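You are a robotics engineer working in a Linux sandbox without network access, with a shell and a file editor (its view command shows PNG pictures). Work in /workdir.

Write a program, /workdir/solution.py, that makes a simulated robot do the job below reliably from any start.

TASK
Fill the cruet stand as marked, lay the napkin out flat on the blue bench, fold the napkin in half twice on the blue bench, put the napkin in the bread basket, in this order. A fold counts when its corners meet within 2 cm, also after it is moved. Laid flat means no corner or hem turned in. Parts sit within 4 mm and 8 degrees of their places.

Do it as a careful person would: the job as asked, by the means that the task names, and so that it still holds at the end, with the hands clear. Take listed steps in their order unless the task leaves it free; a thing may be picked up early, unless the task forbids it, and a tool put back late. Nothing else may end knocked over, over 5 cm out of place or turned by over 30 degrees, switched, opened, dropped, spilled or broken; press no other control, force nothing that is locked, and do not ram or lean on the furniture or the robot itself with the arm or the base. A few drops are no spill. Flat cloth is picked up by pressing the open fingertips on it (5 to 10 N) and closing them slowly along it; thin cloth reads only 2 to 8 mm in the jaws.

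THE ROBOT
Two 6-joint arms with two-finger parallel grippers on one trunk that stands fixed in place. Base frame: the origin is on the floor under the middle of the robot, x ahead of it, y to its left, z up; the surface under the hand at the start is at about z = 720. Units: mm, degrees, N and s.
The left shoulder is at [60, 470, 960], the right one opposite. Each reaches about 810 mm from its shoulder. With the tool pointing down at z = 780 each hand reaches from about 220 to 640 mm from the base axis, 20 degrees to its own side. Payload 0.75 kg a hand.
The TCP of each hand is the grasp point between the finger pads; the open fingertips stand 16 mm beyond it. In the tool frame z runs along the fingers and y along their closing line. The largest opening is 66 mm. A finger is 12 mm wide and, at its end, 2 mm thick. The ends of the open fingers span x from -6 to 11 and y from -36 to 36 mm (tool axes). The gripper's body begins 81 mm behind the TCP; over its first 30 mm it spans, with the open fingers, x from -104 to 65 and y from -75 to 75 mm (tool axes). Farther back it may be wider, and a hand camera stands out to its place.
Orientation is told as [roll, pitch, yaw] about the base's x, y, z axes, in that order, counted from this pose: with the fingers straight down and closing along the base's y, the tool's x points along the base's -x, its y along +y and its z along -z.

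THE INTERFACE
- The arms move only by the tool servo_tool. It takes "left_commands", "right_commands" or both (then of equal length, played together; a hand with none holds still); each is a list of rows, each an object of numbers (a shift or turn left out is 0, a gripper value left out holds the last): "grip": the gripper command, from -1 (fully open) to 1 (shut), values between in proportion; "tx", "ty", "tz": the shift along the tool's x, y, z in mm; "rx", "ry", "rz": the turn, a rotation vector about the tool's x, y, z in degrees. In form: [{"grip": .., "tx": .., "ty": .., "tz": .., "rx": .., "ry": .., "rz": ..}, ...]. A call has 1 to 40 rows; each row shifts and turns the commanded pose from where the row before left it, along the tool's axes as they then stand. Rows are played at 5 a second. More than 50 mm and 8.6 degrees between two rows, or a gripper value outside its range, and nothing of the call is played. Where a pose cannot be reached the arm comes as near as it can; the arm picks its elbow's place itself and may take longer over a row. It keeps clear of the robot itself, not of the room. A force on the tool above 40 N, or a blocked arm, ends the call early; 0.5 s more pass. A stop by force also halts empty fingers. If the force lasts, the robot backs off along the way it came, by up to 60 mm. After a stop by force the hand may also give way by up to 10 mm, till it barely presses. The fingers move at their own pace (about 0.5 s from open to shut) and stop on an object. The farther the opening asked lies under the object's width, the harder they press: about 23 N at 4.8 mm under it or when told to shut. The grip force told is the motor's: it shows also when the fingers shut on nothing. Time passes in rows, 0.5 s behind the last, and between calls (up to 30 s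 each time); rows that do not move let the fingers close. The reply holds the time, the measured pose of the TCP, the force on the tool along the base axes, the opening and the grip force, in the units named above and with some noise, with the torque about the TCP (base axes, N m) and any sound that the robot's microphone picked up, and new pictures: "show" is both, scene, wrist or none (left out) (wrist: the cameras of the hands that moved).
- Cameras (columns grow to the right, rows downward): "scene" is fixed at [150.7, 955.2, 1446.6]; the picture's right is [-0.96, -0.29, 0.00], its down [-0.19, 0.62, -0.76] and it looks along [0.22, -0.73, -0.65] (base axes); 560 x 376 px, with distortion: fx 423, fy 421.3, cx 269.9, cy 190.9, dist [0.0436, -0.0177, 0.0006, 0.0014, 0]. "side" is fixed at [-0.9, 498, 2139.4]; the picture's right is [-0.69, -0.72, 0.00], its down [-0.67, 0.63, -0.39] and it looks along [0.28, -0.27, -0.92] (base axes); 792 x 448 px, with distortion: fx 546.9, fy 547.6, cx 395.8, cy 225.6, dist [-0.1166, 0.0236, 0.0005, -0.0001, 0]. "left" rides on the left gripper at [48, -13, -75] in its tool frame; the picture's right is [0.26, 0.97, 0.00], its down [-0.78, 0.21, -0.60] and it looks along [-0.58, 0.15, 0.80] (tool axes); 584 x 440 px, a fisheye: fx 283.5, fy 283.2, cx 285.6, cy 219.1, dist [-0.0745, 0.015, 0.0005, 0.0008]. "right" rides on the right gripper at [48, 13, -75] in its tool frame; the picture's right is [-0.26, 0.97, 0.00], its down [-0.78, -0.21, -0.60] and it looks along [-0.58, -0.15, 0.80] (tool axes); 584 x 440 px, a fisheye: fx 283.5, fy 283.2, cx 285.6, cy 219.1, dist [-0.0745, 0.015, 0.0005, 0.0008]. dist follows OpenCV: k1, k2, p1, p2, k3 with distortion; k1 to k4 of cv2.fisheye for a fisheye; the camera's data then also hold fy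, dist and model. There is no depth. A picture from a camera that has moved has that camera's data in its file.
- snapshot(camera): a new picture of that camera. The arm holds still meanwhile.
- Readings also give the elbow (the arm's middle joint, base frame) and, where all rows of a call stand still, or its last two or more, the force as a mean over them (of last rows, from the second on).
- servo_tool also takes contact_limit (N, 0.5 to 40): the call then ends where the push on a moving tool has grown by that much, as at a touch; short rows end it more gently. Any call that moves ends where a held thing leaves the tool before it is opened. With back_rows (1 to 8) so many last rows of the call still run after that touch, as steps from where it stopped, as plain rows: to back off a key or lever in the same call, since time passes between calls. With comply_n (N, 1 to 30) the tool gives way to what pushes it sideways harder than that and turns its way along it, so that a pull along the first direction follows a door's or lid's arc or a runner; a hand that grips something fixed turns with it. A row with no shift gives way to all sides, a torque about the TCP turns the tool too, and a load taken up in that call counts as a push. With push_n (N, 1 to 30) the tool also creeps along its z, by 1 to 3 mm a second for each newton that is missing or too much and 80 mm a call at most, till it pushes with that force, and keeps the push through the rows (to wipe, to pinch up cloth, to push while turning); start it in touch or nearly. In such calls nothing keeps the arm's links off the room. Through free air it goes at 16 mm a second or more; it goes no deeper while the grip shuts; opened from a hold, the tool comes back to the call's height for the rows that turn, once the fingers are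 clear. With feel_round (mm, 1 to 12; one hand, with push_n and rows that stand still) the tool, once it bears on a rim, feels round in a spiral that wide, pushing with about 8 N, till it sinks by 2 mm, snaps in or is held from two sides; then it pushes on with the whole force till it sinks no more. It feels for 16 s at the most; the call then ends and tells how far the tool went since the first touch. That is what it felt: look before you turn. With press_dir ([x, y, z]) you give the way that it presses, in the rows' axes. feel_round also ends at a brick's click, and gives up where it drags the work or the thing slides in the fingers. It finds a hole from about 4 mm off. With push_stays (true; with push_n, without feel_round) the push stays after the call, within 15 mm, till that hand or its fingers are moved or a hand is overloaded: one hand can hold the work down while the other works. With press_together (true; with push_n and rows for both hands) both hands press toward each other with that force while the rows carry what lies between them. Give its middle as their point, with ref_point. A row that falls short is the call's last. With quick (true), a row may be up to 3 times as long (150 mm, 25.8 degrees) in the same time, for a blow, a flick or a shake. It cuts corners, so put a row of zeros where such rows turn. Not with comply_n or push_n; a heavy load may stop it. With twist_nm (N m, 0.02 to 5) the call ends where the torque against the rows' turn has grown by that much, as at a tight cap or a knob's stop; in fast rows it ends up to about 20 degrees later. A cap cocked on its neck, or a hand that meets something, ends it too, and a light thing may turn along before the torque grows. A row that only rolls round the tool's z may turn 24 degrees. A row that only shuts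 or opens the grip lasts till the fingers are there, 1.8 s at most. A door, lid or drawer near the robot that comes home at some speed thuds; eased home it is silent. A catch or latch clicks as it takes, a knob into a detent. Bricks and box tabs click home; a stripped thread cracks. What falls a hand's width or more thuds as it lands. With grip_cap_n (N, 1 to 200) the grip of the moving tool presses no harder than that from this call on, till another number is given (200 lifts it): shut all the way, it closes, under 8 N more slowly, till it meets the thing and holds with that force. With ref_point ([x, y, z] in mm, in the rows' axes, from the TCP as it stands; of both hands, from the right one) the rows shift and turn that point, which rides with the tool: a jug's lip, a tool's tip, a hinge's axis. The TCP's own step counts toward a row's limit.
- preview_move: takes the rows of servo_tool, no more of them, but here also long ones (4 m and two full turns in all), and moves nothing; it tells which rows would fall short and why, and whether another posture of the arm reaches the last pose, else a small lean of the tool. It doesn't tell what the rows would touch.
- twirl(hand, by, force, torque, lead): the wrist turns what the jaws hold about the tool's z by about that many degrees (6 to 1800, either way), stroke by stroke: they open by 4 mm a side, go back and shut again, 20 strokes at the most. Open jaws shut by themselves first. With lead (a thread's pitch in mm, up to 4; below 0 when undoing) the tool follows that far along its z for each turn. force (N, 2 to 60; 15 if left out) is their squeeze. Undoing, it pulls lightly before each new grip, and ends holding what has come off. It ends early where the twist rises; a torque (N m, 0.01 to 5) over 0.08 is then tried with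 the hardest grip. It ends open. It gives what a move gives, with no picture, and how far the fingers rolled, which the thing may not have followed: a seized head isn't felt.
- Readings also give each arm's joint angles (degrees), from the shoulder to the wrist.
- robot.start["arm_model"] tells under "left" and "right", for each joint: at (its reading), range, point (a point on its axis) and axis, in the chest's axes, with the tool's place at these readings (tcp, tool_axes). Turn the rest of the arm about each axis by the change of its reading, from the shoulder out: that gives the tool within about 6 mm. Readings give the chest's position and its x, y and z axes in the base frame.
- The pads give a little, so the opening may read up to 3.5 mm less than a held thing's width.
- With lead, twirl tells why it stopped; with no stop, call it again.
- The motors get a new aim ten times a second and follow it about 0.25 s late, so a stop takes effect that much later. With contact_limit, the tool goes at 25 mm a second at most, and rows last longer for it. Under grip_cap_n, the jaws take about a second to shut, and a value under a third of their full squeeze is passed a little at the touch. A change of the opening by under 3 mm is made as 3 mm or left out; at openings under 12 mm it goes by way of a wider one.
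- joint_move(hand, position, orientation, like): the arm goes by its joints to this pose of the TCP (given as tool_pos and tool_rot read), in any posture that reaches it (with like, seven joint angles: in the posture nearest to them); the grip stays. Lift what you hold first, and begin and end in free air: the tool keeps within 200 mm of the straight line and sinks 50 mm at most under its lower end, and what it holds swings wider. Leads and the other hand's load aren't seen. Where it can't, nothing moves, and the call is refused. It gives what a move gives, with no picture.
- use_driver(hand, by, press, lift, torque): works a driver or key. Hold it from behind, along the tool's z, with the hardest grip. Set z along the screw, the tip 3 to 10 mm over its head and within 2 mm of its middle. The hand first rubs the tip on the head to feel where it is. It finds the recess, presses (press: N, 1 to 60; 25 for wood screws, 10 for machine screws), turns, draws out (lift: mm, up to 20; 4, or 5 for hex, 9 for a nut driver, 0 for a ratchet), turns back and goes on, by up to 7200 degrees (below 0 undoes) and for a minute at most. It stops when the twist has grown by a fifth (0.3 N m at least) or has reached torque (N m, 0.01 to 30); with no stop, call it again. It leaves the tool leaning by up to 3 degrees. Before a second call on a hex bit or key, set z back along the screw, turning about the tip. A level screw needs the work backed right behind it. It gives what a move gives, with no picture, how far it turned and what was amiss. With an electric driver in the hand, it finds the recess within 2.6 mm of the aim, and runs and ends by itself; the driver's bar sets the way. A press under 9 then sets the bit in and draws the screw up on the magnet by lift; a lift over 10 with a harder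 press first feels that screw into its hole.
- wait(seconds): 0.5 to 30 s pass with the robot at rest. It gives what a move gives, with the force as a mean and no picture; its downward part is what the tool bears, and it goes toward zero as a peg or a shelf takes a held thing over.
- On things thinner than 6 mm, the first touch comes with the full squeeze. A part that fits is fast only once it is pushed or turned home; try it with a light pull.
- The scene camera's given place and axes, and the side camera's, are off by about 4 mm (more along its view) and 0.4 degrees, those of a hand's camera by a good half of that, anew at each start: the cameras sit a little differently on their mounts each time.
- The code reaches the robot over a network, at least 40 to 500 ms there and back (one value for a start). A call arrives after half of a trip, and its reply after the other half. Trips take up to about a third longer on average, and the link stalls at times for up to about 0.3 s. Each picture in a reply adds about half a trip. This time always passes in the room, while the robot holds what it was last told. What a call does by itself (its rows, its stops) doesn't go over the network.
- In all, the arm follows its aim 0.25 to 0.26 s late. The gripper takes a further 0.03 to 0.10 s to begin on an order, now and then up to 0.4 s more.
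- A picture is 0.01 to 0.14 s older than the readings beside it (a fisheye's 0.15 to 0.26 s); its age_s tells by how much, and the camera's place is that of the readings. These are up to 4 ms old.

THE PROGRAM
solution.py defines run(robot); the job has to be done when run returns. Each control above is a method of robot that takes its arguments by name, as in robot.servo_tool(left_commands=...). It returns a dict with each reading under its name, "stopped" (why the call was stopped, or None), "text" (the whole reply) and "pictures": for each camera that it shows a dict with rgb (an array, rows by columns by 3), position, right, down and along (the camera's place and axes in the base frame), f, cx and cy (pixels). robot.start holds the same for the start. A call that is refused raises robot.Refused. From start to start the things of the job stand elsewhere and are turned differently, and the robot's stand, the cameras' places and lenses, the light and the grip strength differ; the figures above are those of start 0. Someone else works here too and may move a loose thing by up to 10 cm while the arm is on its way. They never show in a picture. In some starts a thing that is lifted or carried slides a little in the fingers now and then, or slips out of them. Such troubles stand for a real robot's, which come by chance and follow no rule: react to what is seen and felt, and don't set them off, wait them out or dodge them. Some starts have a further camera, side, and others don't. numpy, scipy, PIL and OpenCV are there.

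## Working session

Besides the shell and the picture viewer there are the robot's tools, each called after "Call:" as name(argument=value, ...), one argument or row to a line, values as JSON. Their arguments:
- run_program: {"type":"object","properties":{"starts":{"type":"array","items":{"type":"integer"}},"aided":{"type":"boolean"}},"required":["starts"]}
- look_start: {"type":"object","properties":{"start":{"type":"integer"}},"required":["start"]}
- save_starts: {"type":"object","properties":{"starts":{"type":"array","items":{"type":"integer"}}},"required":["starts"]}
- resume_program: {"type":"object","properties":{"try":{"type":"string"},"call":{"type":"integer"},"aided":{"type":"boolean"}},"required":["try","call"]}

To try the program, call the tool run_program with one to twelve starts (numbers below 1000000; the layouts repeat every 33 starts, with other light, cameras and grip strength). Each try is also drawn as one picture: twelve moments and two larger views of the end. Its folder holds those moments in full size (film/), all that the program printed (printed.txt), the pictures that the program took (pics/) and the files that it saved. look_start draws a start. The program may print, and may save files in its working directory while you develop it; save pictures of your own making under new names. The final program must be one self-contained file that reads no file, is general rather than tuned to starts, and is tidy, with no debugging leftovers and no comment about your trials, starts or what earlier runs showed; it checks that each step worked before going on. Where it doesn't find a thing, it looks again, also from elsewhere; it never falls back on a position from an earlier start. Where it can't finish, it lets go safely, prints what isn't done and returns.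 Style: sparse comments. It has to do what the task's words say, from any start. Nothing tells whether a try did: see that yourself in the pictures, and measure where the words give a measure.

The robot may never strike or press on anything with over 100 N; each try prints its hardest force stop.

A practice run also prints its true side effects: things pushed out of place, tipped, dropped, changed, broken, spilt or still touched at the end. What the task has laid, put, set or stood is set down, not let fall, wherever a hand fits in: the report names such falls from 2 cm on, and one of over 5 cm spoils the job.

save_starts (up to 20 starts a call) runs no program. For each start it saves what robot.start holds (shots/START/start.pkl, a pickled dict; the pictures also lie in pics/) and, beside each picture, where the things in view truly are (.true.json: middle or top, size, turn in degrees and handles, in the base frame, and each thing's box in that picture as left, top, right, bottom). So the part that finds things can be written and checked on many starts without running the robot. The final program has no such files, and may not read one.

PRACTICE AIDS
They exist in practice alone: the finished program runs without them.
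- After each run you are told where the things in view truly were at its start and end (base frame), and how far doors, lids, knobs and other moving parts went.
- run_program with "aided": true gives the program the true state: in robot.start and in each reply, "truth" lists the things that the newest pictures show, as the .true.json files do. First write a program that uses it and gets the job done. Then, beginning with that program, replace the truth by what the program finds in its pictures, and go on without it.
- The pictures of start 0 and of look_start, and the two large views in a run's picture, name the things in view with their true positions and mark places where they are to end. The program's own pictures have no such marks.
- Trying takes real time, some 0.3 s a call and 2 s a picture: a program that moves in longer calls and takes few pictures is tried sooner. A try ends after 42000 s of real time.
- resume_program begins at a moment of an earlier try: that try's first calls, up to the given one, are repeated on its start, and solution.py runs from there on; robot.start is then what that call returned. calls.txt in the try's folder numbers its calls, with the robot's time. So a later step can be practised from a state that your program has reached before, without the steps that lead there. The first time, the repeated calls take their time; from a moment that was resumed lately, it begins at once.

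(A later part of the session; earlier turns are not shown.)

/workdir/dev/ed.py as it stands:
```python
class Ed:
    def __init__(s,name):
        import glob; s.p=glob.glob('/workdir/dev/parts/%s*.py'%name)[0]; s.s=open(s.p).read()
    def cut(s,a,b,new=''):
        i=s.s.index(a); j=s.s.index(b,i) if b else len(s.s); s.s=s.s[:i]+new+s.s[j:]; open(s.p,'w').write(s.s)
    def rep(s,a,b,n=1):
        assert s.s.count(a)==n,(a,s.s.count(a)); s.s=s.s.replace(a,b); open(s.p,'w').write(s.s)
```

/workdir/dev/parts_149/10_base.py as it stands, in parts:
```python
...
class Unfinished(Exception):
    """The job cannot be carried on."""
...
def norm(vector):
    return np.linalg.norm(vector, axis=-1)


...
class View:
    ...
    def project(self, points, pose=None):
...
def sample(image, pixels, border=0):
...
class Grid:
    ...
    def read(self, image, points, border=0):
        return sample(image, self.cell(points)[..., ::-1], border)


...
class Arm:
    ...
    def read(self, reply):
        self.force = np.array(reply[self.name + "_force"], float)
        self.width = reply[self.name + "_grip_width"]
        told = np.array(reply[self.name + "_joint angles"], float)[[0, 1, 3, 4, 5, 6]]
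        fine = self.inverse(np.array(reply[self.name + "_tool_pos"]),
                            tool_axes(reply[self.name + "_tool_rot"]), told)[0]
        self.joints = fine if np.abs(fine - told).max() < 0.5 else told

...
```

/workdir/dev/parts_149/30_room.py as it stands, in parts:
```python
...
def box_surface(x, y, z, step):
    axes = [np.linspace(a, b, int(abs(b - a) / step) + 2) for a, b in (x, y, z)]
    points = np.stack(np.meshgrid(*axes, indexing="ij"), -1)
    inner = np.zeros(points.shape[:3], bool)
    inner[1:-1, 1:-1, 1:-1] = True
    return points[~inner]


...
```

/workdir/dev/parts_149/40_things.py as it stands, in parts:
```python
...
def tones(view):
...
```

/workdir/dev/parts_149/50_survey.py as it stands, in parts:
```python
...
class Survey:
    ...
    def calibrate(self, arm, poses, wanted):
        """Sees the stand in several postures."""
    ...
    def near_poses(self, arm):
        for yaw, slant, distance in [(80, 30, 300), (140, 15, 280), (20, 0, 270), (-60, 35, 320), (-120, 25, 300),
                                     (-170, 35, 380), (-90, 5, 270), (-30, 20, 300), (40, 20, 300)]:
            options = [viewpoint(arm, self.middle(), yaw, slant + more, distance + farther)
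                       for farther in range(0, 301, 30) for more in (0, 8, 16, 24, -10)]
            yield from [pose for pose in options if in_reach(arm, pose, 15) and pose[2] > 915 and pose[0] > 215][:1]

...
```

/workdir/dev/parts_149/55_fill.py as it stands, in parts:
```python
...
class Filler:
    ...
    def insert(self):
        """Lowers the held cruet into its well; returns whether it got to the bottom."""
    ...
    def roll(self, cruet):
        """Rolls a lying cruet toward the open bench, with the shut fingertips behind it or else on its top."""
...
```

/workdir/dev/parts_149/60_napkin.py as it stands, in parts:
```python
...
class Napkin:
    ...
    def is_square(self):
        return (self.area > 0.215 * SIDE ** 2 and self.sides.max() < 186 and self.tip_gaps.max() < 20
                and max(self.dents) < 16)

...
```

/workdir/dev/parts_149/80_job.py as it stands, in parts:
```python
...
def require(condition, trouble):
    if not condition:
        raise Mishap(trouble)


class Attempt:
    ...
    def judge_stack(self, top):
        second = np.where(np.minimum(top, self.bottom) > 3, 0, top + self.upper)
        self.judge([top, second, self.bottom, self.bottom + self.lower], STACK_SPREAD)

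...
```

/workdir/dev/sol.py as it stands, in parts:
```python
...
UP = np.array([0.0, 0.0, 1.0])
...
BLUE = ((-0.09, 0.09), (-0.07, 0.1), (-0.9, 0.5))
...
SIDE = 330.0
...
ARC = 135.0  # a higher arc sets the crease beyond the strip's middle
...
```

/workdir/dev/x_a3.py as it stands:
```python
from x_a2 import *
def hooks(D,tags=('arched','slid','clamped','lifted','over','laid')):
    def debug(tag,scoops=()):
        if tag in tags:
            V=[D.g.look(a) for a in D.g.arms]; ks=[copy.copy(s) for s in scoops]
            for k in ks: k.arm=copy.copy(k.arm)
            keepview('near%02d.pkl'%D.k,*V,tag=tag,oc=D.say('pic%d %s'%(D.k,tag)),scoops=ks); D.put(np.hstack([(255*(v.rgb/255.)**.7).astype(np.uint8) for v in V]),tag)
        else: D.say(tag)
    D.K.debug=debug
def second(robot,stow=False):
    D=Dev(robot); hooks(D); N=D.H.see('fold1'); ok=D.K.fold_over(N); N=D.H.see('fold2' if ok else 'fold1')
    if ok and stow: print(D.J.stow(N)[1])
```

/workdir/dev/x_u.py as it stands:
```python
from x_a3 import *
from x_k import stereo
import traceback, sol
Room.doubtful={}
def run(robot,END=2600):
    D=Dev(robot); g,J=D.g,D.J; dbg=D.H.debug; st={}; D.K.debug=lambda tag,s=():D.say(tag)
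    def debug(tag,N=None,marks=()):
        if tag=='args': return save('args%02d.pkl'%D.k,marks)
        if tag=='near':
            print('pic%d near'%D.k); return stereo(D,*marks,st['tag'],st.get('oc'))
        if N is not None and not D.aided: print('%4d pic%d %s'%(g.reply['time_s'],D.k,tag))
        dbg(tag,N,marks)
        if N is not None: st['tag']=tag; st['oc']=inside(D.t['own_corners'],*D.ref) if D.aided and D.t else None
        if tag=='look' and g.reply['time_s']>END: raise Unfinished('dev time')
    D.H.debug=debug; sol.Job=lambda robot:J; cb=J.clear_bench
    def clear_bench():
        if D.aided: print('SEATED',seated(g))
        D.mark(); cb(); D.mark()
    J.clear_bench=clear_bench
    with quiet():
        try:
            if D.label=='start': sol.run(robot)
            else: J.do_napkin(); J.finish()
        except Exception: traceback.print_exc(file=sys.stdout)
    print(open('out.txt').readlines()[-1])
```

```bash
cd /workdir/dev; sed -n 300,590p parts/70_cloth.py
```

```text
                hold.last_pitch = self.laying_pitch(hold, last, 50)
                if hold.last_pitch is None:
                    continue
                above = np.array([400.0, 0])
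                route = [[hold.carried(hold.shut, 60)], [hold.carried(hold.shut + 0.5 * (above - hold.shut), 300)],
                         [hold.carried(above, 450, hold.spin / 2, 0)], [hold.carried(first, 440, hold.spin, 0)],
                         [hold.carried(first + 0.2 * (last - first), 340, hold.spin, 0)],
                         [hold.carried(last, 30, hold.spin, hold.last_pitch)]]
                if self.fits([hold], route):
                    return [hold], route
        return None

    def trail(self, holds, route):
        """Lifts the napkin by one tip till it hangs, and draws it out across the bench."""
        self.survey.park(self.rig.other(holds[0].arm))
        self.take(holds)
        self.carry(holds, route[:1], 90)
        self.carry(holds, route[1:4])
        self.debug("start")
        self.carry(holds, route[4:], 130)
        self.land(holds, route[-1])

    def open_out(self, napkin, last, flip=False, twist=0, daring=0):
        """Lays the napkin out anew, by corners far from the last points.

        With flip its other face comes up; with a twist it is laid on its edge, so that a fold falls open.
        """
        def worth(corner):
            trailing = min([norm(corner.tip - point) for point in last], default=0) > 200
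            usual = np.clip(corner.trueness, 0, 0.8) + 0.3 * (corner.opening < 105) + 0.3 * trailing
            return (1 - corner.opening / 100 if twist else usual) + daring * self.chance.random()

        def edge_worth(edge):
            whole = min(norm(edge), SIDE - 20) / 30 * (napkin.area > 0.7 * SIDE ** 2)
            return whole + (norm(edge) - abs(wrap(heading(edge) - 90))) / 600

        worths = {corner: worth(corner) for corner in napkin.corners}
        corners = sorted(worths, key=worths.get, reverse=True)
        pairs = [(a, b) for a, b in itertools.permutations(corners[:6], 2) if 150 < norm(a.tip - b.tip) < 350]
        pairs.sort(key=lambda pair: sum(map(worths.get, pair)) + edge_worth(pair[0].tip - pair[1].tip), reverse=True)
        for pair in pairs if not twist and (last or napkin.area > 0.4 * SIDE ** 2) else ():
            plan = self.plan_spread(pair, napkin.middle, flip)
            if plan:
                print("spread", [(c.tip.round().tolist(), round(float(c.trueness), 2)) for c in pair], plan[2], "FLIP" * flip, self.width)  # dev
                self.spread(*plan)
                return [tip_of(arm.goal)[:2] for arm in self.rig.arms]
        for corner, turned in itertools.product(corners, (twist, -twist) if twist else (0,)):
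            plan = self.plan_trail(corner, turned)
            if plan:
                print("trail", corner.tip.round(), round(corner.trueness, 2), plan[0][0].arm.name, turned, self.width)  # dev
                self.trail(*plan)
                return [tip_of(plan[0][0].arm.goal)[:2]]
        raise Unfinished("the napkin lies where it cannot be picked up")

    def touches(self, arm, points, beside=None):
        """Ways to lead the shut fingertips through points on the bench, the most upright first."""
        radial, found = heading(np.mean(points, 0) - arm.shoulder[:2]), []
        leans = [np.zeros(3)] + [np.r_[tilt * toward(radial + 90 + way), 0]
                                 for tilt in (10, 20, 30, 40) for way in range(0, 360, 45)]
        for yaw in radial + np.array([0, 45, -45, 90, -90, 135, -135]):
            route, cost = [], 0.1 * abs(yaw - radial)
            for xy in points:
                for lean in leans:
                    pose = tipped(at_height(xy, TOUCH_Z), turn(lean) @ tool_axes([0, 0, yaw]), yaw)
                    if in_reach(arm, pose, 4) and self.room.clearance(arm, pose, 4) > 5 and (
                            beside is None or between_hands((arm, self.rig.other(arm)), (pose, beside), 4) > 15):
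                        route.append(pose)
                        cost += norm(lean) / len(points)
                        break
            if len(route) == len(points):
                found.append((cost, np.array(route)))
        return sorted(found, key=lambda entry: entry[0])

    def bear_down(self, poses, forces):
        """Sets shut fingertips on the bench; returns by how much each goal lies off its pose."""
        rig = self.rig
        rig.travel({arm: [within_reach(arm, raised(pose, 130) + [0, 40 * arm.side, 0, 0, 0, 0], 4), raised(pose, 14)]
                    for arm, pose in poses.items()},
                   200, {arm: 1 for arm in poses})
        rig.settle(list(poses), 3, 2)
        goals = self.touch_down(poses, forces)
        return {arm: goals[arm] - pose for arm, pose in poses.items()}

    def stroke(self, tracks, force=4):
        """Draws the cloth along the bench under shut fingertips, through each hand's points."""
        rig = self.rig
        options = {arm: self.touches(arm, points) for arm, points in tracks.items()}
        if not all(options.values()):
            return False
        routes = {arm: found[0][1] for arm, found in options.items()}
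        offsets = self.bear_down({arm: route[0] for arm, route in routes.items()}, force)
        starts = {arm: tip_of(arm.pose()) - tip_of(route[0]) for arm, route in routes.items()}
        rig.move({arm: route[1:] + offsets[arm] for arm, route in routes.items()}, 50, pressing=True)
        for _ in range(2):
            lags = {arm: (tip_of(route[-1]) + starts[arm] - tip_of(arm.pose()))[:2] for arm, route in routes.items()}
            print("lags", list(lags.values()))
            if max(map(norm, lags.values())) > 2:
                rig.move({arm: [arm.goal + np.r_[np.clip(lags[arm], -5, 5), 0, 0, 0, 0]] for arm in routes},
                         50, pressing=True)
        self.lift_off(routes)
        return True

    def free(self, middle, across, length, depth, margin=3):
        """Whether a rectangle of bench is clear; its length runs along across."""
        local = box_surface((-length / 2, length / 2), (-depth / 2, depth / 2), (0, 0), 20)
        points = local @ about_z(across).T + at_height(middle, BENCH_Z + 10)
        return self.room.gap(points).min() > margin and points[:, 0].min() > self.room.front

    def fold_route(self, holds, end, across, ahead, drag):
        """Lifts a ridge till both halves hang, and lays them down behind it."""
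        line, middle = holds[0].point - holds[1].point, (holds[0].point + holds[1].point) / 2
        span, hang = norm(line), SIDE / 2 - holds[0].width / 2
        start = end - (hang + drag) * ahead
        if not self.free((start + end) / 2 + 10 * ahead, across, span + 2 * HEM, hang + drag + 20):
            return None
        for hold in holds:
            hold.spin = across - heading(line)
        bar = lambda at, height, share=1: self.bar(holds, at, span, height, across - (1 - share) * holds[0].spin, share)
        route = [bar(middle, 50, 0), bar(middle, hang + 45, 0)]
        route += [bar(middle + f * (start - middle), hang + 45, f) for f in (0.25, 0.5, 0.75, 1)]
        route += [bar(start, hang + 18), bar(start + (drag + 20) * ahead, hang - 25)]
        route += [bar(end - 10 * ahead, 20), bar(end, 8), bar(end + 25 * ahead, 9), bar(end + 25 * ahead, 70)]
        return route if self.fits(holds, route[::-1][:2], 22) and self.fits(holds, route[::-1][2:]) else None

    def plan_fold(self, points, width, places):
        line = heading(points[0] - points[1])
        options = [self.holds(arm, point, line + 90, width, tilts=9) for arm, point in zip(self.rig.arms, points)]
        pairs, kinds = [], set()
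        for holds in self.pairs(options):
            kind = tuple(round(hold.yaw) for hold in holds)
            if kind not in kinds:
                kinds.add(kind)
                pairs.append(holds)
        for place, holds in itertools.product(places, pairs):
            route = self.fold_route(holds, *place)
            if route:
                print("fold", place, [(round(h.yaw), h.pitch) for h in holds])
                return holds, route
        return None

    def off_midline(self, arm, sign, gather=0):
        """How far beyond the napkin's midline the checks on both sides show the fingertips' middle to be."""
        view = self.rig.look(arm)
        position, axes = view.tool
        way, shifts = heading(axes[:, 1] * axes[0, 1]), []
        for side in (1, -1):
            along, row = np.meshgrid(side * np.arange(14, 73), np.arange(20))
            local = np.stack([along, arm.side * (10 - 2 * row), 0 * row], -1)
            pixels = view.project(at_height(position + TIP * axes[:, 2] + local @ about_z(way).T, BENCH_Z + 1))
            rgb = sample(smooth(view, 0.5), pixels)
            red, warm, _ = hues(rgb)
            seen = (warm > 0) & (rgb[..., 0] > 60) & (sample(blind(view), pixels, 1) == 0)
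            phase = 2 * np.pi * (along[seen] + side * gather) / CHECK
            wave = np.linalg.lstsq(np.c_[np.sin(phase), np.cos(phase), np.eye(20)[row[seen]]], red[seen], rcond=None)[0]
            shifts.append(heading(sign * wave) / 360 * CHECK)
        print("off", gather, np.round(shifts, 1), end=" ")
        return np.mean(shifts)

    def take_ridge(self, holds, sign):
        """Pinches up the midline; returns by how much the far half comes out longer at each hand."""
        poses = {hold.arm: hold.pose(hold.point) for hold in holds}
        both_ways = dict.fromkeys(poses, np.zeros(2))
        self.approach(poses, holds[0].width)
        for tries in (2, 1, 0):
            self.rig.settle(list(poses), 1.5, 3)
            goals = self.touch_down(poses, RIDGE_FORCE)
            offsets = {arm: self.off_midline(arm, sign) for arm in poses}
            if not tries or max(map(abs, offsets.values())) < 2:
                break
            poses = {arm: pose - np.r_[offsets[arm], 0, 0, 0, 0, 0] for arm, pose in poses.items()}
            self.unload(poses)
            self.rig.travel({arm: [raised(pose, 12)] for arm, pose in poses.items()}, 60)
        self.work_jaws(goals, both_ways, 0)
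        self.unload(poses)
        print("pinch", [arm.width for arm in poses])
        overhangs = np.array([-2 * self.off_midline(arm, sign, RIDGE / 2 - 3) for arm in poses])
        print("overhangs", overhangs)
        if np.abs(overhangs).max() > 8 or not all(0.6 < arm.width < 6 for arm in poses):
            self.work_jaws(self.touch_down(poses, 4), both_ways, RIDGE)
            self.lift_off(poses)
            raise Mishap("the napkin's midline was not caught")
        return overhangs

    def fold(self, holds, route):
        rig, arms = self.rig, self.rig.arms
        self.debug('pinched')
        self.carry(holds, route[:2], 80)
        print([arm.width for arm in arms])
        self.carry(holds, route[2:7], 120)
        rig.settle(arms, 3, 2)
        self.debug("start")
        self.carry(holds, route[7:10], 90)
        self.debug("laid")
        rig.settle(arms, 2, 2)
        rig.set_grip({arm: grip_for(22) for arm in arms}, 2)
        rig.travel(dict(zip(arms, zip(*route[10:]))), 80)

    def first_places(self):
        places = [(abs(side) + 2 * abs(x - 425) + 5 * abs(tilt) - 2 * drag, x, side, tilt, drag)
                  for x in range(405, 456, 5) for side in range(-45, 76, 15) for tilt in (0, -4, 5, 15)
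                  for drag in (60, 40, 25)]
        for _, x, side, tilt, drag in sorted(places):
            yield np.array([x, side]) + 60 * toward(90 + tilt), tilt, toward(90 + tilt), drag

    def smooth_out(self, napkin, way):
        """Draws the far hem outward or the near one inward, and its corners apart."""
        far_left, near_left, near_right, far_right = napkin.upright
        ends = np.array([far_left, far_right] if way > 0 else [near_left, near_right])
        along = unit(ends[0] - ends[1])
        out = way * toward(heading(along) - 90)
        starts = ends - 34 * out - 36 * np.array([along, -along])
        travel = min(35, self.room.ledge[0] - 12 - ends[:, 0].max() if way > 0 else starts[:, 0].min() - 266)
        if travel < 12:
            return False
        apart = np.clip(SIDE + 6 - norm(ends[0] - ends[1]), 0, 30) / 2
        print("smooth", way, round(travel), round(apart))
        return self.stroke({arm: [start, start + travel * out + arm.side * apart * along]
                            for arm, start in zip(self.rig.arms, starts)})

    def unfurl(self, tip, inward, blunt):
        """Pins the cloth behind a turned-in tip with one finger and wipes the tip outward with the other."""
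        start = tip + (blunt / 2 + 12) * inward
        options = [entry for arm in self.rig.arms
                   for entry in self.holds(arm, start - 30 * inward, heading(inward), 66, (0, 15, -15), 3)]
        for _, hold in sorted(options, key=lambda entry: entry[0]):
            arm, way = hold.arm, toward(hold.inward)
            axes = turn(3 * np.cross(UP, np.r_[way, 0])) @ tool_axes(hold.pose(start)[3:])
            pose = tipped(at_height(hold.point + 30 * way, TOUCH_Z), axes, hold.yaw)
            if in_reach(arm, pose, 3):
                print("unfurl", tip.round(), round(blunt), arm.name, hold.pitch, round(hold.inward - heading(inward)))
                self.survey.park(self.rig.other(arm))
                self.approach({arm: pose}, 0)
                self.rig.settle([arm], 1.5, 3)
                self.work_jaws(self.touch_down({arm: pose}, 4), {arm: way}, 66)
                self.lift_off([arm])
                return True
        return False

    def undo(self, tip):
        """Lifts the folded napkin by the top layer of a corner, so that it falls open; returns where it let go."""
        self.width = 38
        corners = sorted(self.see().corners, key=lambda corner: norm(corner.tip - tip))
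        plan = corners and self.plan_trail(corners[0], 0)
        if not plan:
            return ()
        print("trail undo 0 ")
        self.trail(*plan)
        return [tip_of(plan[0][0].arm.goal)[:2]]

    def flatten(self, last):
        way, strokes, wiped, areas, misses, most_curl = 1, 0, [], [], 0, itertools.count(CURL, 1.5)
        for _ in range(80):
            napkin = self.see()
            try:
                if napkin.is_flat():
                    most = next(most_curl)
                    curled = self.curled_tip(napkin, last, most) if most < 20 else None
                    if curled is None:
                        return napkin
                    last, strokes = [tip for tip, _, _ in napkin.tips if abs(tip[0] - curled[0]) > SIDE / 2], 3
                fresh = [tuck for tuck in napkin.tucks(26, 85) if all(norm(tuck[0] - point) > 60 for point in wiped)]
                wiped += [point for point, _, _ in fresh]
                if [tuck for tuck in fresh if self.unfurl(*tuck)]:
                    continue
                if napkin.is_open() and strokes < 3:
                    way = -way if strokes else np.sign(last[0][0] - napkin.middle[0]) if last else 1
                    strokes += 1
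                    if self.smooth_out(napkin, way) or self.smooth_out(napkin, way := -way):
                        continue
                under = [point for point, _, _ in napkin.tucks(BLUNT, 62) if napkin.area > 0.93 * SIDE ** 2]
                areas.append(napkin.area / SIDE ** 2)
                stuck = len(areas) > 2 and areas[-1] < min(0.7, areas[-3] + 0.1)
                self.width = (BITE, 66, 56)[misses % 3]
                last = self.open_out(napkin, under or last, bool(under), stuck * self.chance.choice((90, -90)),
                                     0.3 * stuck + 0.3 * (misses // 2))
                strokes, wiped, misses, areas = 0, [], 0, [] if stuck else areas
            except Mishap:
                self.put_down()
                misses, areas = misses + 1, areas[:-1]
        raise Unfinished("the napkin could not be laid flat")

    def halve(self, napkin):
        """Folds the napkin to a strip with its far half on top; returns how far that overhangs at each end."""
        plan = self.plan_fold(napkin.midline([HEM, HEM + 7], 14) + [DRIFT, 0], RIDGE, self.first_places())
        if plan is None:
            raise Mishap("the napkin could not be carried")
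        overhangs = self.take_ridge(plan[0], napkin.weave()[0])
        self.fold(*plan)
        return overhangs
```

```bash
cd /workdir/dev; cat > e1.py <<'EOF'
from ed import Ed
e=Ed('75')
e.rep("ARC = 135.0  # a higher arc sets the crease beyond the strip's middle","ARC = 137.0  # a higher or rounder arc rolls the crease beyond the strip's middle")
e.rep("(ARC - start.grasp) * high * UP","(ARC - start.grasp) * high ** 2 * UP")
e=Ed('10')
e.rep("        self.grip = -1.0\n        self.read(start)","        self.tint = np.zeros(3)  # by how much its camera sees things off their usual colours\n        self.grip = -1.0\n        self.read(start)")
e=Ed('40')
e.rep("    values = tones(view).astype(np.float32)\n    return np.clip(0.5","    values = tones(view).astype(np.float32) - np.float32(view.arm.tint) * (colour is not BLUE)\n    return np.clip(0.5")
e.rep("FLASK = (","USUAL_WOOD = (0.34, -0.49, 0.19)\nFLASK = (")
e=Ed('50')
e.rep("    def middle(self):\n",'''    def match_colours(self):
        """Takes the stand's wood as the measure of colours where the bench is unusually dark."""
        top = box_surface((-75, 75), (-60, 60), (0, 0), 10)
        wood = np.median([sample(tones(seen.view).astype(np.float32), seen.view.project(top, (seen.position, seen.axes)))
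                          for seen, _ in self.calibration.sightings], (0, 1))
        print("wood", wood)
        for arm in self.rig.arms:
            arm.tint = np.clip((wood[2] - 0.28) / 0.15, 0, 1) * (wood - USUAL_WOOD)

    def middle(self):
''')
e.rep("        views += self.calibrate(left, self.near_poses(left), 7)\n","        views += self.calibrate(left, self.near_poses(left), 7)\n        self.match_colours()\n")
e=Ed('60')
e.rep('''    @property
    def sides(self):
        return norm(np.roll(self.frame, -1, 0) - self.frame)
''','''    @property
    def sides(self):
        """The frame's sides: left, near, right, far."""
        return norm(np.roll(self.upright, -1, 0) - self.upright)
''')
e.rep("left, _, right, _ = norm(np.roll(self.upright, -1, 0) - self.upright)","left, _, right, _ = self.sides")
e=Ed('80')
e.rep('''        require(square.is_square(), "the second fold is crooked")
''','''        print("sides", square.sides, square.area / SIDE ** 2)
        require(square.is_square(), "the second fold is crooked")
        require(square.sides[2] > SIDE / 2 - 8 and square.area > 0.232 * SIDE ** 2, "the second fold has a pleat")
''')
e.rep('''        require(square.is_square(), "the folds came open")
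        self.judge_stack(''','''        print("sides", square.sides, square.area / SIDE ** 2)
        require(square.is_square(), "the folds came open")
        require(square.sides[1] < SIDE / 2 + 8 and square.area < 0.265 * SIDE ** 2, "the layers have slid apart")
        self.judge_stack(''')
EOF
python3 e1.py; grep -n "\.sides" parts/*.py x_a3.py x_u.py devkit.py | cut -c1-160; grep -n "rig.look(\"\|look('s\|look(\"s" parts/*.py; bash build.sh; cat rep.sh; cat k28.py; grep -n "def box_surface" -A8 parts/*.py
```

```text
parts/60_napkin.py:186:        return (self.area > 0.88 * SIDE ** 2 and self.sides.min() > SIDE - 45 and not self.tucks(BLUNT, 999)
parts/60_napkin.py:190:        return (self.is_open() and self.area > 0.975 * SIDE ** 2 and self.sides.min() > SIDE - 15
parts/60_napkin.py:227:        left, _, right, _ = self.sides
parts/60_napkin.py:232:        return (self.area > 0.215 * SIDE ** 2 and self.sides.max() < 186 and self.tip_gaps.max() < 20
parts/80_job.py:58:        print("sides", square.sides, square.area / SIDE ** 2)
parts/80_job.py:60:        require(square.sides[2] > SIDE / 2 - 8 and square.area > 0.232 * SIDE ** 2, "the second fold has a pleat")
parts/80_job.py:79:        print("sides", square.sides, square.area / SIDE ** 2)
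parts/80_job.py:81:        require(square.sides[1] < SIDE / 2 + 8 and square.area < 0.265 * SIDE ** 2, "the layers have slid apart")
devkit.py:188:            print("   seen %.3f" % (N.area / SIDE ** 2), N.sides.round(), "%.1f" % N.shear if N.area > 0.85 * SIDE ** 2 else "", N.tip_gaps.round(
for d in ../runs/$1_start*; do echo -n "${d##*start} "; grep -E "^(lag |left [-0-9]|clamp |under |mouth|mishap|SEATED|overh)|overhangs|RESULT .*(crooked|open)|JUDGE" $d/out.txt | sed -E 's/^off.*overhangs/\n  OV/; s/^overhangs/\n  OV/; s/([0-9]\.[0-9])[0-9]+/\1/g; s/mishap the napkin.s/!/; s/mishap the/!/; s/the .*//; s/clamp ([0-9.]+) .*/C\1/; s/mouth \[.*\]/\n     M/; s/under /u/; s/lag /L/; s/RESULT/R/; s/ +/ /g' | tr '\n' ' ' | sed -E 's/ +M /\n     M /g; s/ +OV/\n  OV/g'; echo; done | cut -c1-330
"""corners through fold 2, ordered N1 N2 F1 F2 (by index), relative to the far pair's mean at fold1"""
import sys,glob,re,ast,numpy as np
for f in sorted(sum((glob.glob('/workdir/runs/%s*/out.txt'%r) for r in sys.argv[1:]),[])):
    near=None; buf=[]
    for l in open(f):
        m=re.search(r'(\d+) (pic\d+ )?(\w+) (\[\[.*?\]\])',l)
        if l.startswith(('tips','left ')): buf.append('        '+re.sub(r'array|\s+',' ',l)[:90])
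        if not m or m[3] in('JUDGE','pinched'): continue
        oc=np.array(ast.literal_eval(m[4])); t=m[3]
        if oc.shape!=(4,3): continue
        if t=='fold1': near=np.argsort(oc[:,0]>400,kind='stable'); buf=[f.split('/')[3]+' '+m[2]]
        if near is None: continue
        o=oc[near]; buf.append('%-8s%s  N %s  F %s  NF %s'%(t,' '.join('%4d%5d%3d |'%tuple(p) for p in o),(o[1]-o[0])[:2],(o[3]-o[2])[:2],(o[:2].mean(0)-o[2:].mean(0))[:2].round().astype(int)))
        if t in('fold2','turned','stowed'): print('\n'.join(buf)); buf=[]
        if t=='look': near=None
parts/30_room.py:12:def box_surface(x, y, z, step):
parts/30_room.py-13-    axes = [np.linspace(a, b, int(abs(b - a) / step) + 2) for a, b in (x, y, z)]
parts/30_room.py-14-    points = np.stack(np.meshgrid(*axes, indexing="ij"), -1)
parts/30_room.py-15-    inner = np.zeros(points.shape[:3], bool)
parts/30_room.py-16-    inner[1:-1, 1:-1, 1:-1] = True
parts/30_room.py-17-    return points[~inner]
parts/30_room.py-18-
parts/30_room.py-19-
parts/30_room.py-20-@functools.lru_cache(None)
```

```bash
cd /workdir/dev; python3 - <<'EOF'
s=open('x_u.py').read()
s=s.replace("    J.clear_bench=clear_bench\n","""    J.clear_bench=clear_bench; se=J.filler.search
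    def search(v):
        if g.reply['time_s']>900: raise Unfinished('dev time')
        return se(v)
    J.filler.search=search
""")
open('x_u.py','w').write(s)
EOF
cat > ../solution.py <<'EOF'
import sys; sys.path.insert(0,'/workdir/dev')
import x_u
def run(robot): x_u.run(robot,2000)
EOF
python3 -c "import sys; sys.path.insert(0,'/workdir'); import solution"; nproc
```

```text
2
```

Call:
run_program(
  starts=[66,70,71,72],
  aided=true,
)

```text
start 66: the program ran to its end; ended at 93 s after 73 calls; force stops 0; side effects: none; picture: runs/151_start66/film.png
truly, at the start (base frame, mm): cruet stand middle [321.0, 360.0, 798.0], turned -67.0 degrees; oil flask middle [431.0, 619.0, 783.0], turned -153.0 degrees; vinegar flask middle [584.0, 506.0, 783.0], turned 114.0 degrees; salt shaker middle [604.0, 321.0, 752.0], turned -137.0 degrees; pepper shaker middle [499.0, 333.0, 752.0], turned 139.0 degrees; toothpick pot middle [489.0, 463.0, 753.0], turned 77.0 degrees; napkin middle [479.0, 103.0, 743.0], its own corners [[418.0, 142.0, 724.0], [473.0, 30.0, 730.0], [584.0, 74.0, 725.0], [467.0, 248.0, 722.0]], 25% lying open; blue bench top [440.0, 110.0, 720.0], turned -90.0 degrees; bread basket top [355.0, -210.0, 726.0], turned -90.0 degrees; bread basket middle [355.0, -210.0, 735.0], turned -90.0 degrees
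truly, at the end (base frame, mm): cruet stand middle [321.0, 360.0, 798.0], turned -67.0 degrees; oil flask middle [431.0, 619.0, 783.0], turned -153.0 degrees; vinegar flask middle [584.0, 506.0, 783.0], turned 114.0 degrees; salt shaker middle [604.0, 321.0, 752.0], turned -137.0 degrees; pepper shaker middle [499.0, 333.0, 752.0], turned 139.0 degrees; toothpick pot middle [489.0, 463.0, 753.0], turned 77.0 degrees; napkin middle [479.0, 103.0, 743.0], its own corners [[418.0, 142.0, 724.0], [473.0, 30.0, 730.0], [584.0, 74.0, 725.0], [467.0, 248.0, 722.0]], 25% lying open; blue bench top [440.0, 110.0, 720.0], turned -90.0 degrees; bread basket top [355.0, -210.0, 726.0], turned -90.0 degrees
Stopped: the bread basket was not found. Not done: filling the cruet stand; making room on the bench; spreading and folding the napkin and putting it in the basket; putting the stand and the basket back.

start 70: the program ran to its end; ended at 2103 s after 1340 calls; force stops 0; side effects: none; picture: runs/151_start70/film.png
truly, at the start (base frame, mm): cruet stand middle [237.0, 367.0, 798.0], turned -85.0 degrees; oil flask middle [366.0, 542.0, 783.0], turned 110.0 degrees; vinegar flask middle [378.0, 361.0, 783.0], turned -29.0 degrees; salt shaker middle [564.0, 302.0, 752.0], turned 33.0 degrees; pepper shaker middle [470.0, 243.0, 752.0], turned -29.0 degrees; toothpick pot middle [292.0, 541.0, 753.0], turned 101.0 degrees; napkin middle [311.0, 103.0, 739.0], its own corners [[248.0, 105.0, 726.0], [345.0, 12.0, 722.0], [302.0, 175.0, 754.0], [263.0, 211.0, 721.0]], 19% lying open; blue bench top [390.0, 60.0, 720.0], turned -90.0 degrees; bread basket top [305.0, -260.0, 726.0], turned -90.0 degrees; bread basket middle [305.0, -260.0, 735.0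], turned -90.0 degrees
truly, at the end (base frame, mm): cruet stand middle [271.0, 368.0, 798.0], turned -85.0 degrees; oil flask middle [295.0, 413.0, 791.0], turned 73.0 degrees; vinegar flask middle [302.0, 326.0, 791.0], turned 149.0 degrees; salt shaker middle [229.0, 421.0, 760.0], turned -32.0 degrees; pepper shaker middle [239.0, 310.0, 760.0], turned 12.0 degrees; toothpick pot middle [235.0, 365.0, 761.0], turned 157.0 degrees; napkin middle [468.0, 19.0, 722.0], its own corners [[297.0, -132.0, 725.0], [598.0, -134.0, 738.0], [637.0, 184.0, 721.0], [319.0, 181.0, 734.0]], 95% lying open; blue bench top [390.0, 60.0, 720.0], turned -90.0 degrees; bread basket top [308.0, -260.0, 726.0], turned -91.0 degrees; bread basket middle [308.0, -260.0, 735.0], turned -91.0 degrees
Stopped: dev time. Not done: spreading and folding the napkin and putting it in the basket; putting the stand and the basket back.

start 71: the program ran to its end; ended at 1062 s after 720 calls; force stops 5, the hardest at 48 N; side effects: none; picture: runs/151_start71/film.png
truly, at the start (base frame, mm): cruet stand middle [336.0, 167.0, 798.0], turned -84.0 degrees; oil flask middle [653.0, 196.0, 783.0], turned -176.0 degrees; vinegar flask middle [507.0, 387.0, 783.0], turned 73.0 degrees; salt shaker middle [462.0, 141.0, 752.0], turned -18.0 degrees; pepper shaker middle [565.0, 266.0, 752.0], turned 106.0 degrees; toothpick pot middle [641.0, 96.0, 753.0], turned -138.0 degrees; napkin middle [445.0, -140.0, 739.0], its own corners [[396.0, -147.0, 728.0], [445.0, -239.0, 722.0], [448.0, -74.0, 751.0], [417.0, -22.0, 721.0]], 18% lying open; blue bench top [490.0, -90.0, 720.0], turned -90.0 degrees; bread basket top [405.0, -410.0, 726.0], turned -90.0 degrees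; bread basket middle [405.0, -410.0, 735.0], turned -90.0 degrees
truly, at the end (base frame, mm): cruet stand middle [335.0, 172.0, 798.0], turned -83.0 degrees; oil flask middle [357.0, 218.0, 791.0], turned 147.0 degrees; vinegar flask middle [368.0, 133.0, 791.0], turned 135.0 degrees; salt shaker middle [292.0, 224.0, 760.0], turned 14.0 degrees; pepper shaker middle [305.0, 113.0, 760.0], turned 111.0 degrees; toothpick pot middle [299.0, 167.0, 761.0], turned -107.0 degrees; napkin middle [404.0, -405.0, 729.0], its own corners [[481.0, -323.0, 731.0], [480.0, -321.0, 730.0], [480.0, -322.0, 727.0], [477.0, -326.0, 733.0]], 26% lying open; blue bench top [490.0, -90.0, 720.0], turned -90.0 degrees; bread basket top [405.0, -410.0, 726.0], turned -90.0 degrees; bread basket middle [405.0, -410.0, 735.0], turned -90.0 degrees
The cruet stand is filled and the folded napkin is in the bread basket.

start 72: the program ran to its end; ended at 1103 s after 808 calls; force stops 1, the hardest at 41 N; side effects: cs basket was pushed out of place; picture: runs/151_start72/film.png
truly, at the start (base frame, mm): cruet stand middle [321.0, 403.0, 798.0], turned 102.0 degrees; oil flask middle [464.0, 513.0, 783.0], turned 124.0 degrees; vinegar flask middle [542.0, 375.0, 783.0], turned 168.0 degrees; salt shaker middle [612.0, 514.0, 752.0], turned 166.0 degrees; pepper shaker middle [466.0, 322.0, 752.0], turned -73.0 degrees; toothpick pot middle [386.0, 589.0, 753.0], turned -12.0 degrees; napkin middle [385.0, 96.0, 739.0], its own corners [[314.0, 96.0, 727.0], [384.0, 0.0, 722.0], [414.0, 134.0, 765.0], [324.0, 212.0, 722.0]], 27% lying open; blue bench top [440.0, 160.0, 720.0], turned -90.0 degrees; bread basket top [355.0, -160.0, 726.0], turned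 -90.0 degrees; bread basket middle [355.0, -160.0, 735.0], turned -90.0 degrees
truly, at the end (base frame, mm): cruet stand middle [303.0, 484.0, 798.0], turned 102.0 degrees; oil flask middle [285.0, 435.0, 791.0], turned -131.0 degrees; vinegar flask middle [267.0, 520.0, 791.0], turned 123.0 degrees; salt shaker middle [349.0, 435.0, 760.0], turned -105.0 degrees; pepper shaker middle [328.0, 545.0, 760.0], turned -117.0 degrees; toothpick pot middle [338.0, 490.0, 761.0], turned -127.0 degrees; napkin middle [419.0, -31.0, 723.0], its own corners [[521.0, -27.0, 736.0], [517.0, -18.0, 723.0], [533.0, -32.0, 723.0], [532.0, -29.0, 721.0]], 26% lying open; blue bench top [440.0, 160.0, 720.0], turned -90.0 degrees; bread basket top [392.0, -371.0, 726.0], turned -90.0 degrees; bread basket middle [392.0, -371.0, 735.0], turned -90.0 degrees
Stopped: the napkin is not folded in the basket. Not done: spreading and folding the napkin and putting it in the basket; putting the stand and the basket back.
```

```bash
cd /workdir/dev; grep -h "^wood" ../runs/151_start*/out.txt; cat ../runs/151_start66/out.txt | tail -20; ls ../runs/151_start66/pics | head -50; bash rep.sh 151; grep -v "^plan\|^check\|^aim\|well\|^off\|^down\|^slide\|^place" ../runs/151_start72/out.txt | tail -70 | cut -c1-220
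```

```text
wood [ 0.5 -0.7  0.5]
wood [ 0.4 -0.6 -0.1]
wood [ 0.3 -0.5  0.2]
wood [ 0.3 -0.5  0.2]
wood [ 0.5 -0.7  0.5]
Stopped: the bread basket was not found. Not done: filling the cruet stand; making room on the bench; spreading and folding the napkin and putting it in the basket; putting the stand and the basket back.
000_left.json
000_left.png
000_right.json
000_right.png
000_scene.json
000_scene.png
000_side.json
000_side.png
005_left.json
005_left.png
008_left.json
008_left.png
012_left.json
012_left.png
016_left.json
016_left.png
020_left.json
020_left.png
023_left.json
023_left.png
027_left.json
027_left.png
030_left.json
030_left.png
036_right.json
036_right.png
040_right.json
040_right.png
043_right.json
043_right.png
047_right.json
047_right.png
050_right.json
050_right.png
054_right.json
054_right.png
059_left.json
059_left.png
063_left.json
063_left.png
066_left.json
066_left.png
070_left.json
070_left.png
073_left.json
073_left.png
077_right.json
077_right.png
080_right.json
080_right.png
66 
70 SEATED oil 1 z728 t0 | vin 1 z728 t0 | too 1 z728 t0 | sal 2 z728 t0 | pep 1 z728 t0
  OV [1.1 1.2] JUDGE [[0.0, 0.0], [23.9, 11.3], [2.1, 8.5], [1.2, 0.0]] 26.5 ! corners do not meet 
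71 SEATED oil 1 z728 t0 | vin 0 z728 t0 | too 1 z728 t0 | sal 1 z728 t0 | pep 1 z728 t0
  OV [2.3 3. ] JUDGE [[0.0, 0.0], [1.0, 1.9], [2.3, 2.0], [3.0, 0.0]] 3.0
     M 49.2 10.6 C2.1 u0.0 C0.0 C1.6 L14 -2.7 L7 -2.3 L0 -1.1 L-7 -0.8 L-14 -1.7 L-21 1.3 L-28 5.8 u0.0 left 2.3 JUDGE [[8.8, 3.6], [9.8, 5.6], [0.0, 0.0], [2.3, 2.0]] 11.2 C3.0 JUDGE [[4.0, 5.3], [5.0, 7.2], [0.0, 0.0], [2.3, 2.0]] 8.8 
72 SEATED oil 1 z728 t0 | vin 0 z728 t0 | too 2 z728 t0 | sal 2 z728 t0 | pep 2 z728 t0
  OV [-0.8 0.4] JUDGE [[0.0, 0.0], [2.2, 0.0], [0.0, 2.0], [0.4, 0.0]] 3.0
     M 51.6 5.2 C2.2 u0.0 C1.8 L14 -1.5 L7 -0.8 L0 -2.3 L-7 0.9 L-14 4.8 u0.0 left 8.6 JUDGE [[10.6, 3.5], [12.8, 3.5], [0.0, 1.6], [0.0, 3.6]] 12.9 C0.0 mishap an arm was stopped on its way: out of reach mishap an arm was stopped on its way: out of reach mishap an arm was stopped on its way: out of reach mishap an arm was stopp
mishap an arm was stopped on its way: out of reach
OFF right 952.5 [ 380. -520. 1080.    0.    0.    0.] [-3.7 34.   1.  -4.9 -0.4  5.6] 33 right hand out of reach, approached as far as the arm can: row 1 (row 1: joint 4 at its end (1 is at the shoulder); short by 13.0 m
STOP left 957.6 out of reach [-4.2  3.2 -1.1] [ 17.4 128.7  -3.7]
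STOP right 957.6 out of reach [-3.2 -2.5 -2.5] [  23.6 -189.8   -3.5]
mishap an arm was stopped on its way: out of reach
OFF right 962.6 [ 380. -520. 1080.    0.    0.    0.] [-8.6 43.6  2.8 -5.  -0.9  6.3] 33 right hand out of reach, approached as far as the arm can: row 1 (row 1: joint 4, 6 at its end (1 is at the shoulder); short by 13.
STOP left 966.2 out of reach [-4.1  2.  -2. ] [ 23.8 174.8  -6.1]
STOP right 966.2 out of reach [-1.8 -1.1 -2.3] [  26.9 -230.3   -5.3]
mishap an arm was stopped on its way: out of reach
OFF right 970.8 [ 380. -520. 1080.    0.    0.    0.] [-4.3 34.8 -0.4 -4.9 -0.3  5.4] 33 right hand out of reach, approached as far as the arm can: row 1 (row 1: joint 4 at its end (1 is at the shoulder); short by 25.0 m
STOP left 974.2 out of reach [-3.4  2.3 -2.8] [ 21.5 173.8  -7.7]
STOP right 974.2 out of reach [ 3.  -0.2  1.3] [  31.7 -229.5  -10.7]
mishap an arm was stopped on its way: out of reach
OFF right 979.0 [ 380. -520. 1080.    0.    0.    0.] [-5.8 45.3  1.3 -4.9 -0.9  7.2] 33 right hand out of reach, approached as far as the arm can: row 1 (row 1: joint 4 at its end (1 is at the shoulder); short by 25.0 m
STOP left 984.1 out of reach [-3.6  3.7 -2.2] [ 17.6 130.   -4.7]
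STOP right 984.1 out of reach [-4.2 -1.9 -2.3] [  23.4 -185.8   -3.9]
mishap an arm was stopped on its way: out of reach
OFF right 989.1 [ 380. -520. 1080.    0.    0.    0.] [-7.7 44.7  4.5 -4.9 -1.5  6.6] 33 right hand out of reach, approached as far as the arm can: row 1 (row 1: joint 4, 6 at its end (1 is at the shoulder); short by 13.
STOP left 992.9 out of reach [-3.6  1.8 -2.2] [ 24.3 174.9  -3.7]
STOP right 992.9 out of reach [-0.5 -1.  -1.2] [  28.2 -228.1   -6.7]
mishap an arm was stopped on its way: out of reach
OFF right 997.5 [ 380. -520. 1080.    0.    0.    0.] [-6.4 47.2  2.5 -5.  -1.2  7.2] 33 right hand out of reach, approached as far as the arm can: row 1 (row 1: joint 4 at its end (1 is at the shoulder); short by 25.0 m
STOP left 1001.6 out of reach [-3.4  1.6 -2.6] [ 23.8 173.7  -6. ]
STOP right 1001.6 out of reach [-3.2 -0.8 -1.5] [  27.1 -220.9   -4.4]
mishap an arm was stopped on its way: out of reach
OFF right 1006.6 [ 380. -520. 1080.    0.    0.    0.] [-4.2 32.3 -3.  -4.9  0.4  5. ] 33 right hand out of reach, approached as far as the arm can: row 1 (row 1: joint 4 at its end (1 is at the shoulder); short by 13.0 
STOP left 1009.9 out of reach [-3.   1.9 -1.5] [ 24.5 172.6  -6. ]
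STOP right 1009.9 out of reach [-0.2 -0.4 -1.8] [  30.7 -232.1  -12.2]
mishap an arm was stopped on its way: out of reach
OFF right 1014.6 [ 380. -520. 1080.    0.    0.    0.] [-5.9 42.9  2.1 -5.  -0.9  7. ] 33 right hand out of reach, approached as far as the arm can: row 1 (row 1: joint 4 at its end (1 is at the shoulder); short by 25.0 
STOP left 1019.7 out of reach [-3.   3.2 -1.9] [ 16.9 130.7  -5.2]
STOP right 1019.7 out of reach [-3.3 -2.9 -2.5] [  24.1 -185.4   -4.1]
mishap an arm was stopped on its way: out of reach
OFF right 1024.7 [ 380. -520. 1080.    0.    0.    0.] [-8.  43.9  3.2 -5.  -1.3  6.8] 33 right hand out of reach, approached as far as the arm can: row 1 (row 1: joint 4 at its end (1 is at the shoulder); short by 13.0 
STOP left 1028.1 out of reach [-2.7  1.8 -3.3] [ 23.7 173.6  -6.2]
STOP right 1028.1 out of reach [-2.8 -0.9 -2.2] [  26.9 -229.5   -5.7]
mishap an arm was stopped on its way: out of reach
OFF right 1032.7 [ 380. -520. 1080.    0.    0.    0.] [-6.2 46.5  1.  -5.  -1.   7.2] 33 right hand out of reach, approached as far as the arm can: row 1 (row 1: joint 4 at its end (1 is at the shoulder); short by 25.0 
STOP left 1036.8 out of reach [-3.2  1.6 -3.4] [ 22.3 172.7  -7.2]
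STOP right 1036.8 out of reach [-3.4 -1.7 -3.1] [  27.8 -221.    -3.4]
mishap an arm was stopped on its way: out of reach
OFF right 1041.8 [ 380. -520. 1080.    0.    0.    0.] [-3.8 32.1 -3.4 -5.   0.1  5.5] 33 right hand out of reach, approached as far as the arm can: row 1 (row 1: joint 4 at its end (1 is at the shoulder); short by 25.0 
STOP left 1045.1 out of reach [-3.1  2.3 -2.1] [ 21.6 173.4  -6.4]
STOP right 1045.1 out of reach [ 1.  -0.5 -0.8] [  31.7 -231.7  -12.7]
mishap an arm was stopped on its way: out of reach
OFF right 1049.8 [ 380. -520. 1080.    0.    0.    0.] [-5.3 43.8  1.8 -5.  -1.2  6.8] 33 right hand out of reach, approached as far as the arm can: row 1 (row 1: joint 4 at its end (1 is at the shoulder); short by 25.0 
STOP left 1054.0 out of reach [-3.2  1.8 -2.7] [ 22.9 171.2  -6.2]
STOP right 1054.0 out of reach [-2.5 -1.7 -2.1] [  27.2 -222.4   -6.3]
mishap an arm was stopped on its way: out of reach
OFF right 1058.8 [ 380. -520. 1080.    0.    0.    0.] [-5.7 44.1 -1.6 -4.8 -0.4  7. ] 33 right hand out of reach, approached as far as the arm can: row 1 (row 1: joint 4 at its end (1 is at the shoulder); short by 25.0 
STOP left 1064.1 out of reach [-2.7  1.5 -1.4] [ 17.7 130.2  -3.7]
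STOP right 1064.1 out of reach [-3.7 -3.1 -3.3] [  24.3 -185.3   -5.9]
mishap an arm was stopped on its way: out of reach
OFF right 1069.2 [ 380. -520. 1080.    0.    0.    0.] [-7.8 45.8  2.7 -4.9 -0.8  7.1] 33 right hand out of reach, approached as far as the arm can: row 1 (row 1: joint 4 at its end (1 is at the shoulder); short by 25.0 
STOP left 1072.7 out of reach [-3.3  3.3 -1.7] [ 23.3 172.4  -6.1]
STOP right 1072.7 out of reach [-0.9 -0.1 -1.7] [  27.5 -227.    -6.5]
mishap an arm was stopped on its way: out of reach
OFF right 1077.3 [ 380. -520. 1080.    0.    0.    0.] [-7.4 46.4  2.4 -5.  -1.1  7.2] 33 right hand out of reach, approached as far as the arm can: row 1 (row 1: joint 4 at its end (1 is at the shoulder); short by 25.0 
STOP left 1080.8 out of reach [-3.8  3.3 -2.3] [ 23.6 173.7  -7.2]
STOP right 1080.8 out of reach [-0.2 -1.  -1.8] [  29.  -226.7   -7.3]
mishap an arm was stopped on its way: out of reach
OFF right 1085.4 [ 380. -520. 1080.    0.    0.    0.] [-4.8 34.4  0.  -5.  -0.6  5.5] 33 right hand out of reach, approached as far as the arm can: row 1 (row 1: joint 4 at its end (1 is at the shoulder); short by 13.0 
STOP left 1088.9 out of reach [-3.4  2.5 -2.3] [ 23.5 172.4  -6.5]
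STOP right 1088.9 out of reach [2.7 0.8 1.6] [  31.5 -234.9  -10.5]
mishap an arm was stopped on its way: out of reach
OFF right 1093.5 [ 380. -520. 1080.    0.    0.    0.] [-5.2 43.   1.  -4.9 -0.8  6.6] 33 right hand out of reach, approached as far as the arm can: row 1 (row 1: joint 4 at its end (1 is at the shoulder); short by 25.0 
OFF right 1095.7 [ 380. -520. 1080.    0.    0.    0.] [-0.8 20.9 -2.4 -4.9  0.2  3.4] 33 right hand out of reach, approached as far as the arm can: row 2 (row 2: joint 4 at its end (1 is at the shoulder); short by 22.0 
OFF right 1098.6 [ 282.5 -405.4 1090.6   -0.    -3.3   16.2] [ 35.  -34.5  -5.6  -4.8   2.1  -3.4] 32 right hand out of reach, approached as far as the arm can: row 1 (row 1: joint 4, 6 at its end (1 is at the shoulder);
STOP right 1102.8 out of reach [-0.2  1.3  2.8] [-43.6  24.8 212.2]
Stopped: the napkin is not folded in the basket. Not done: spreading and folding the napkin and putting it in the basket; putting the stand and the basket back.
```

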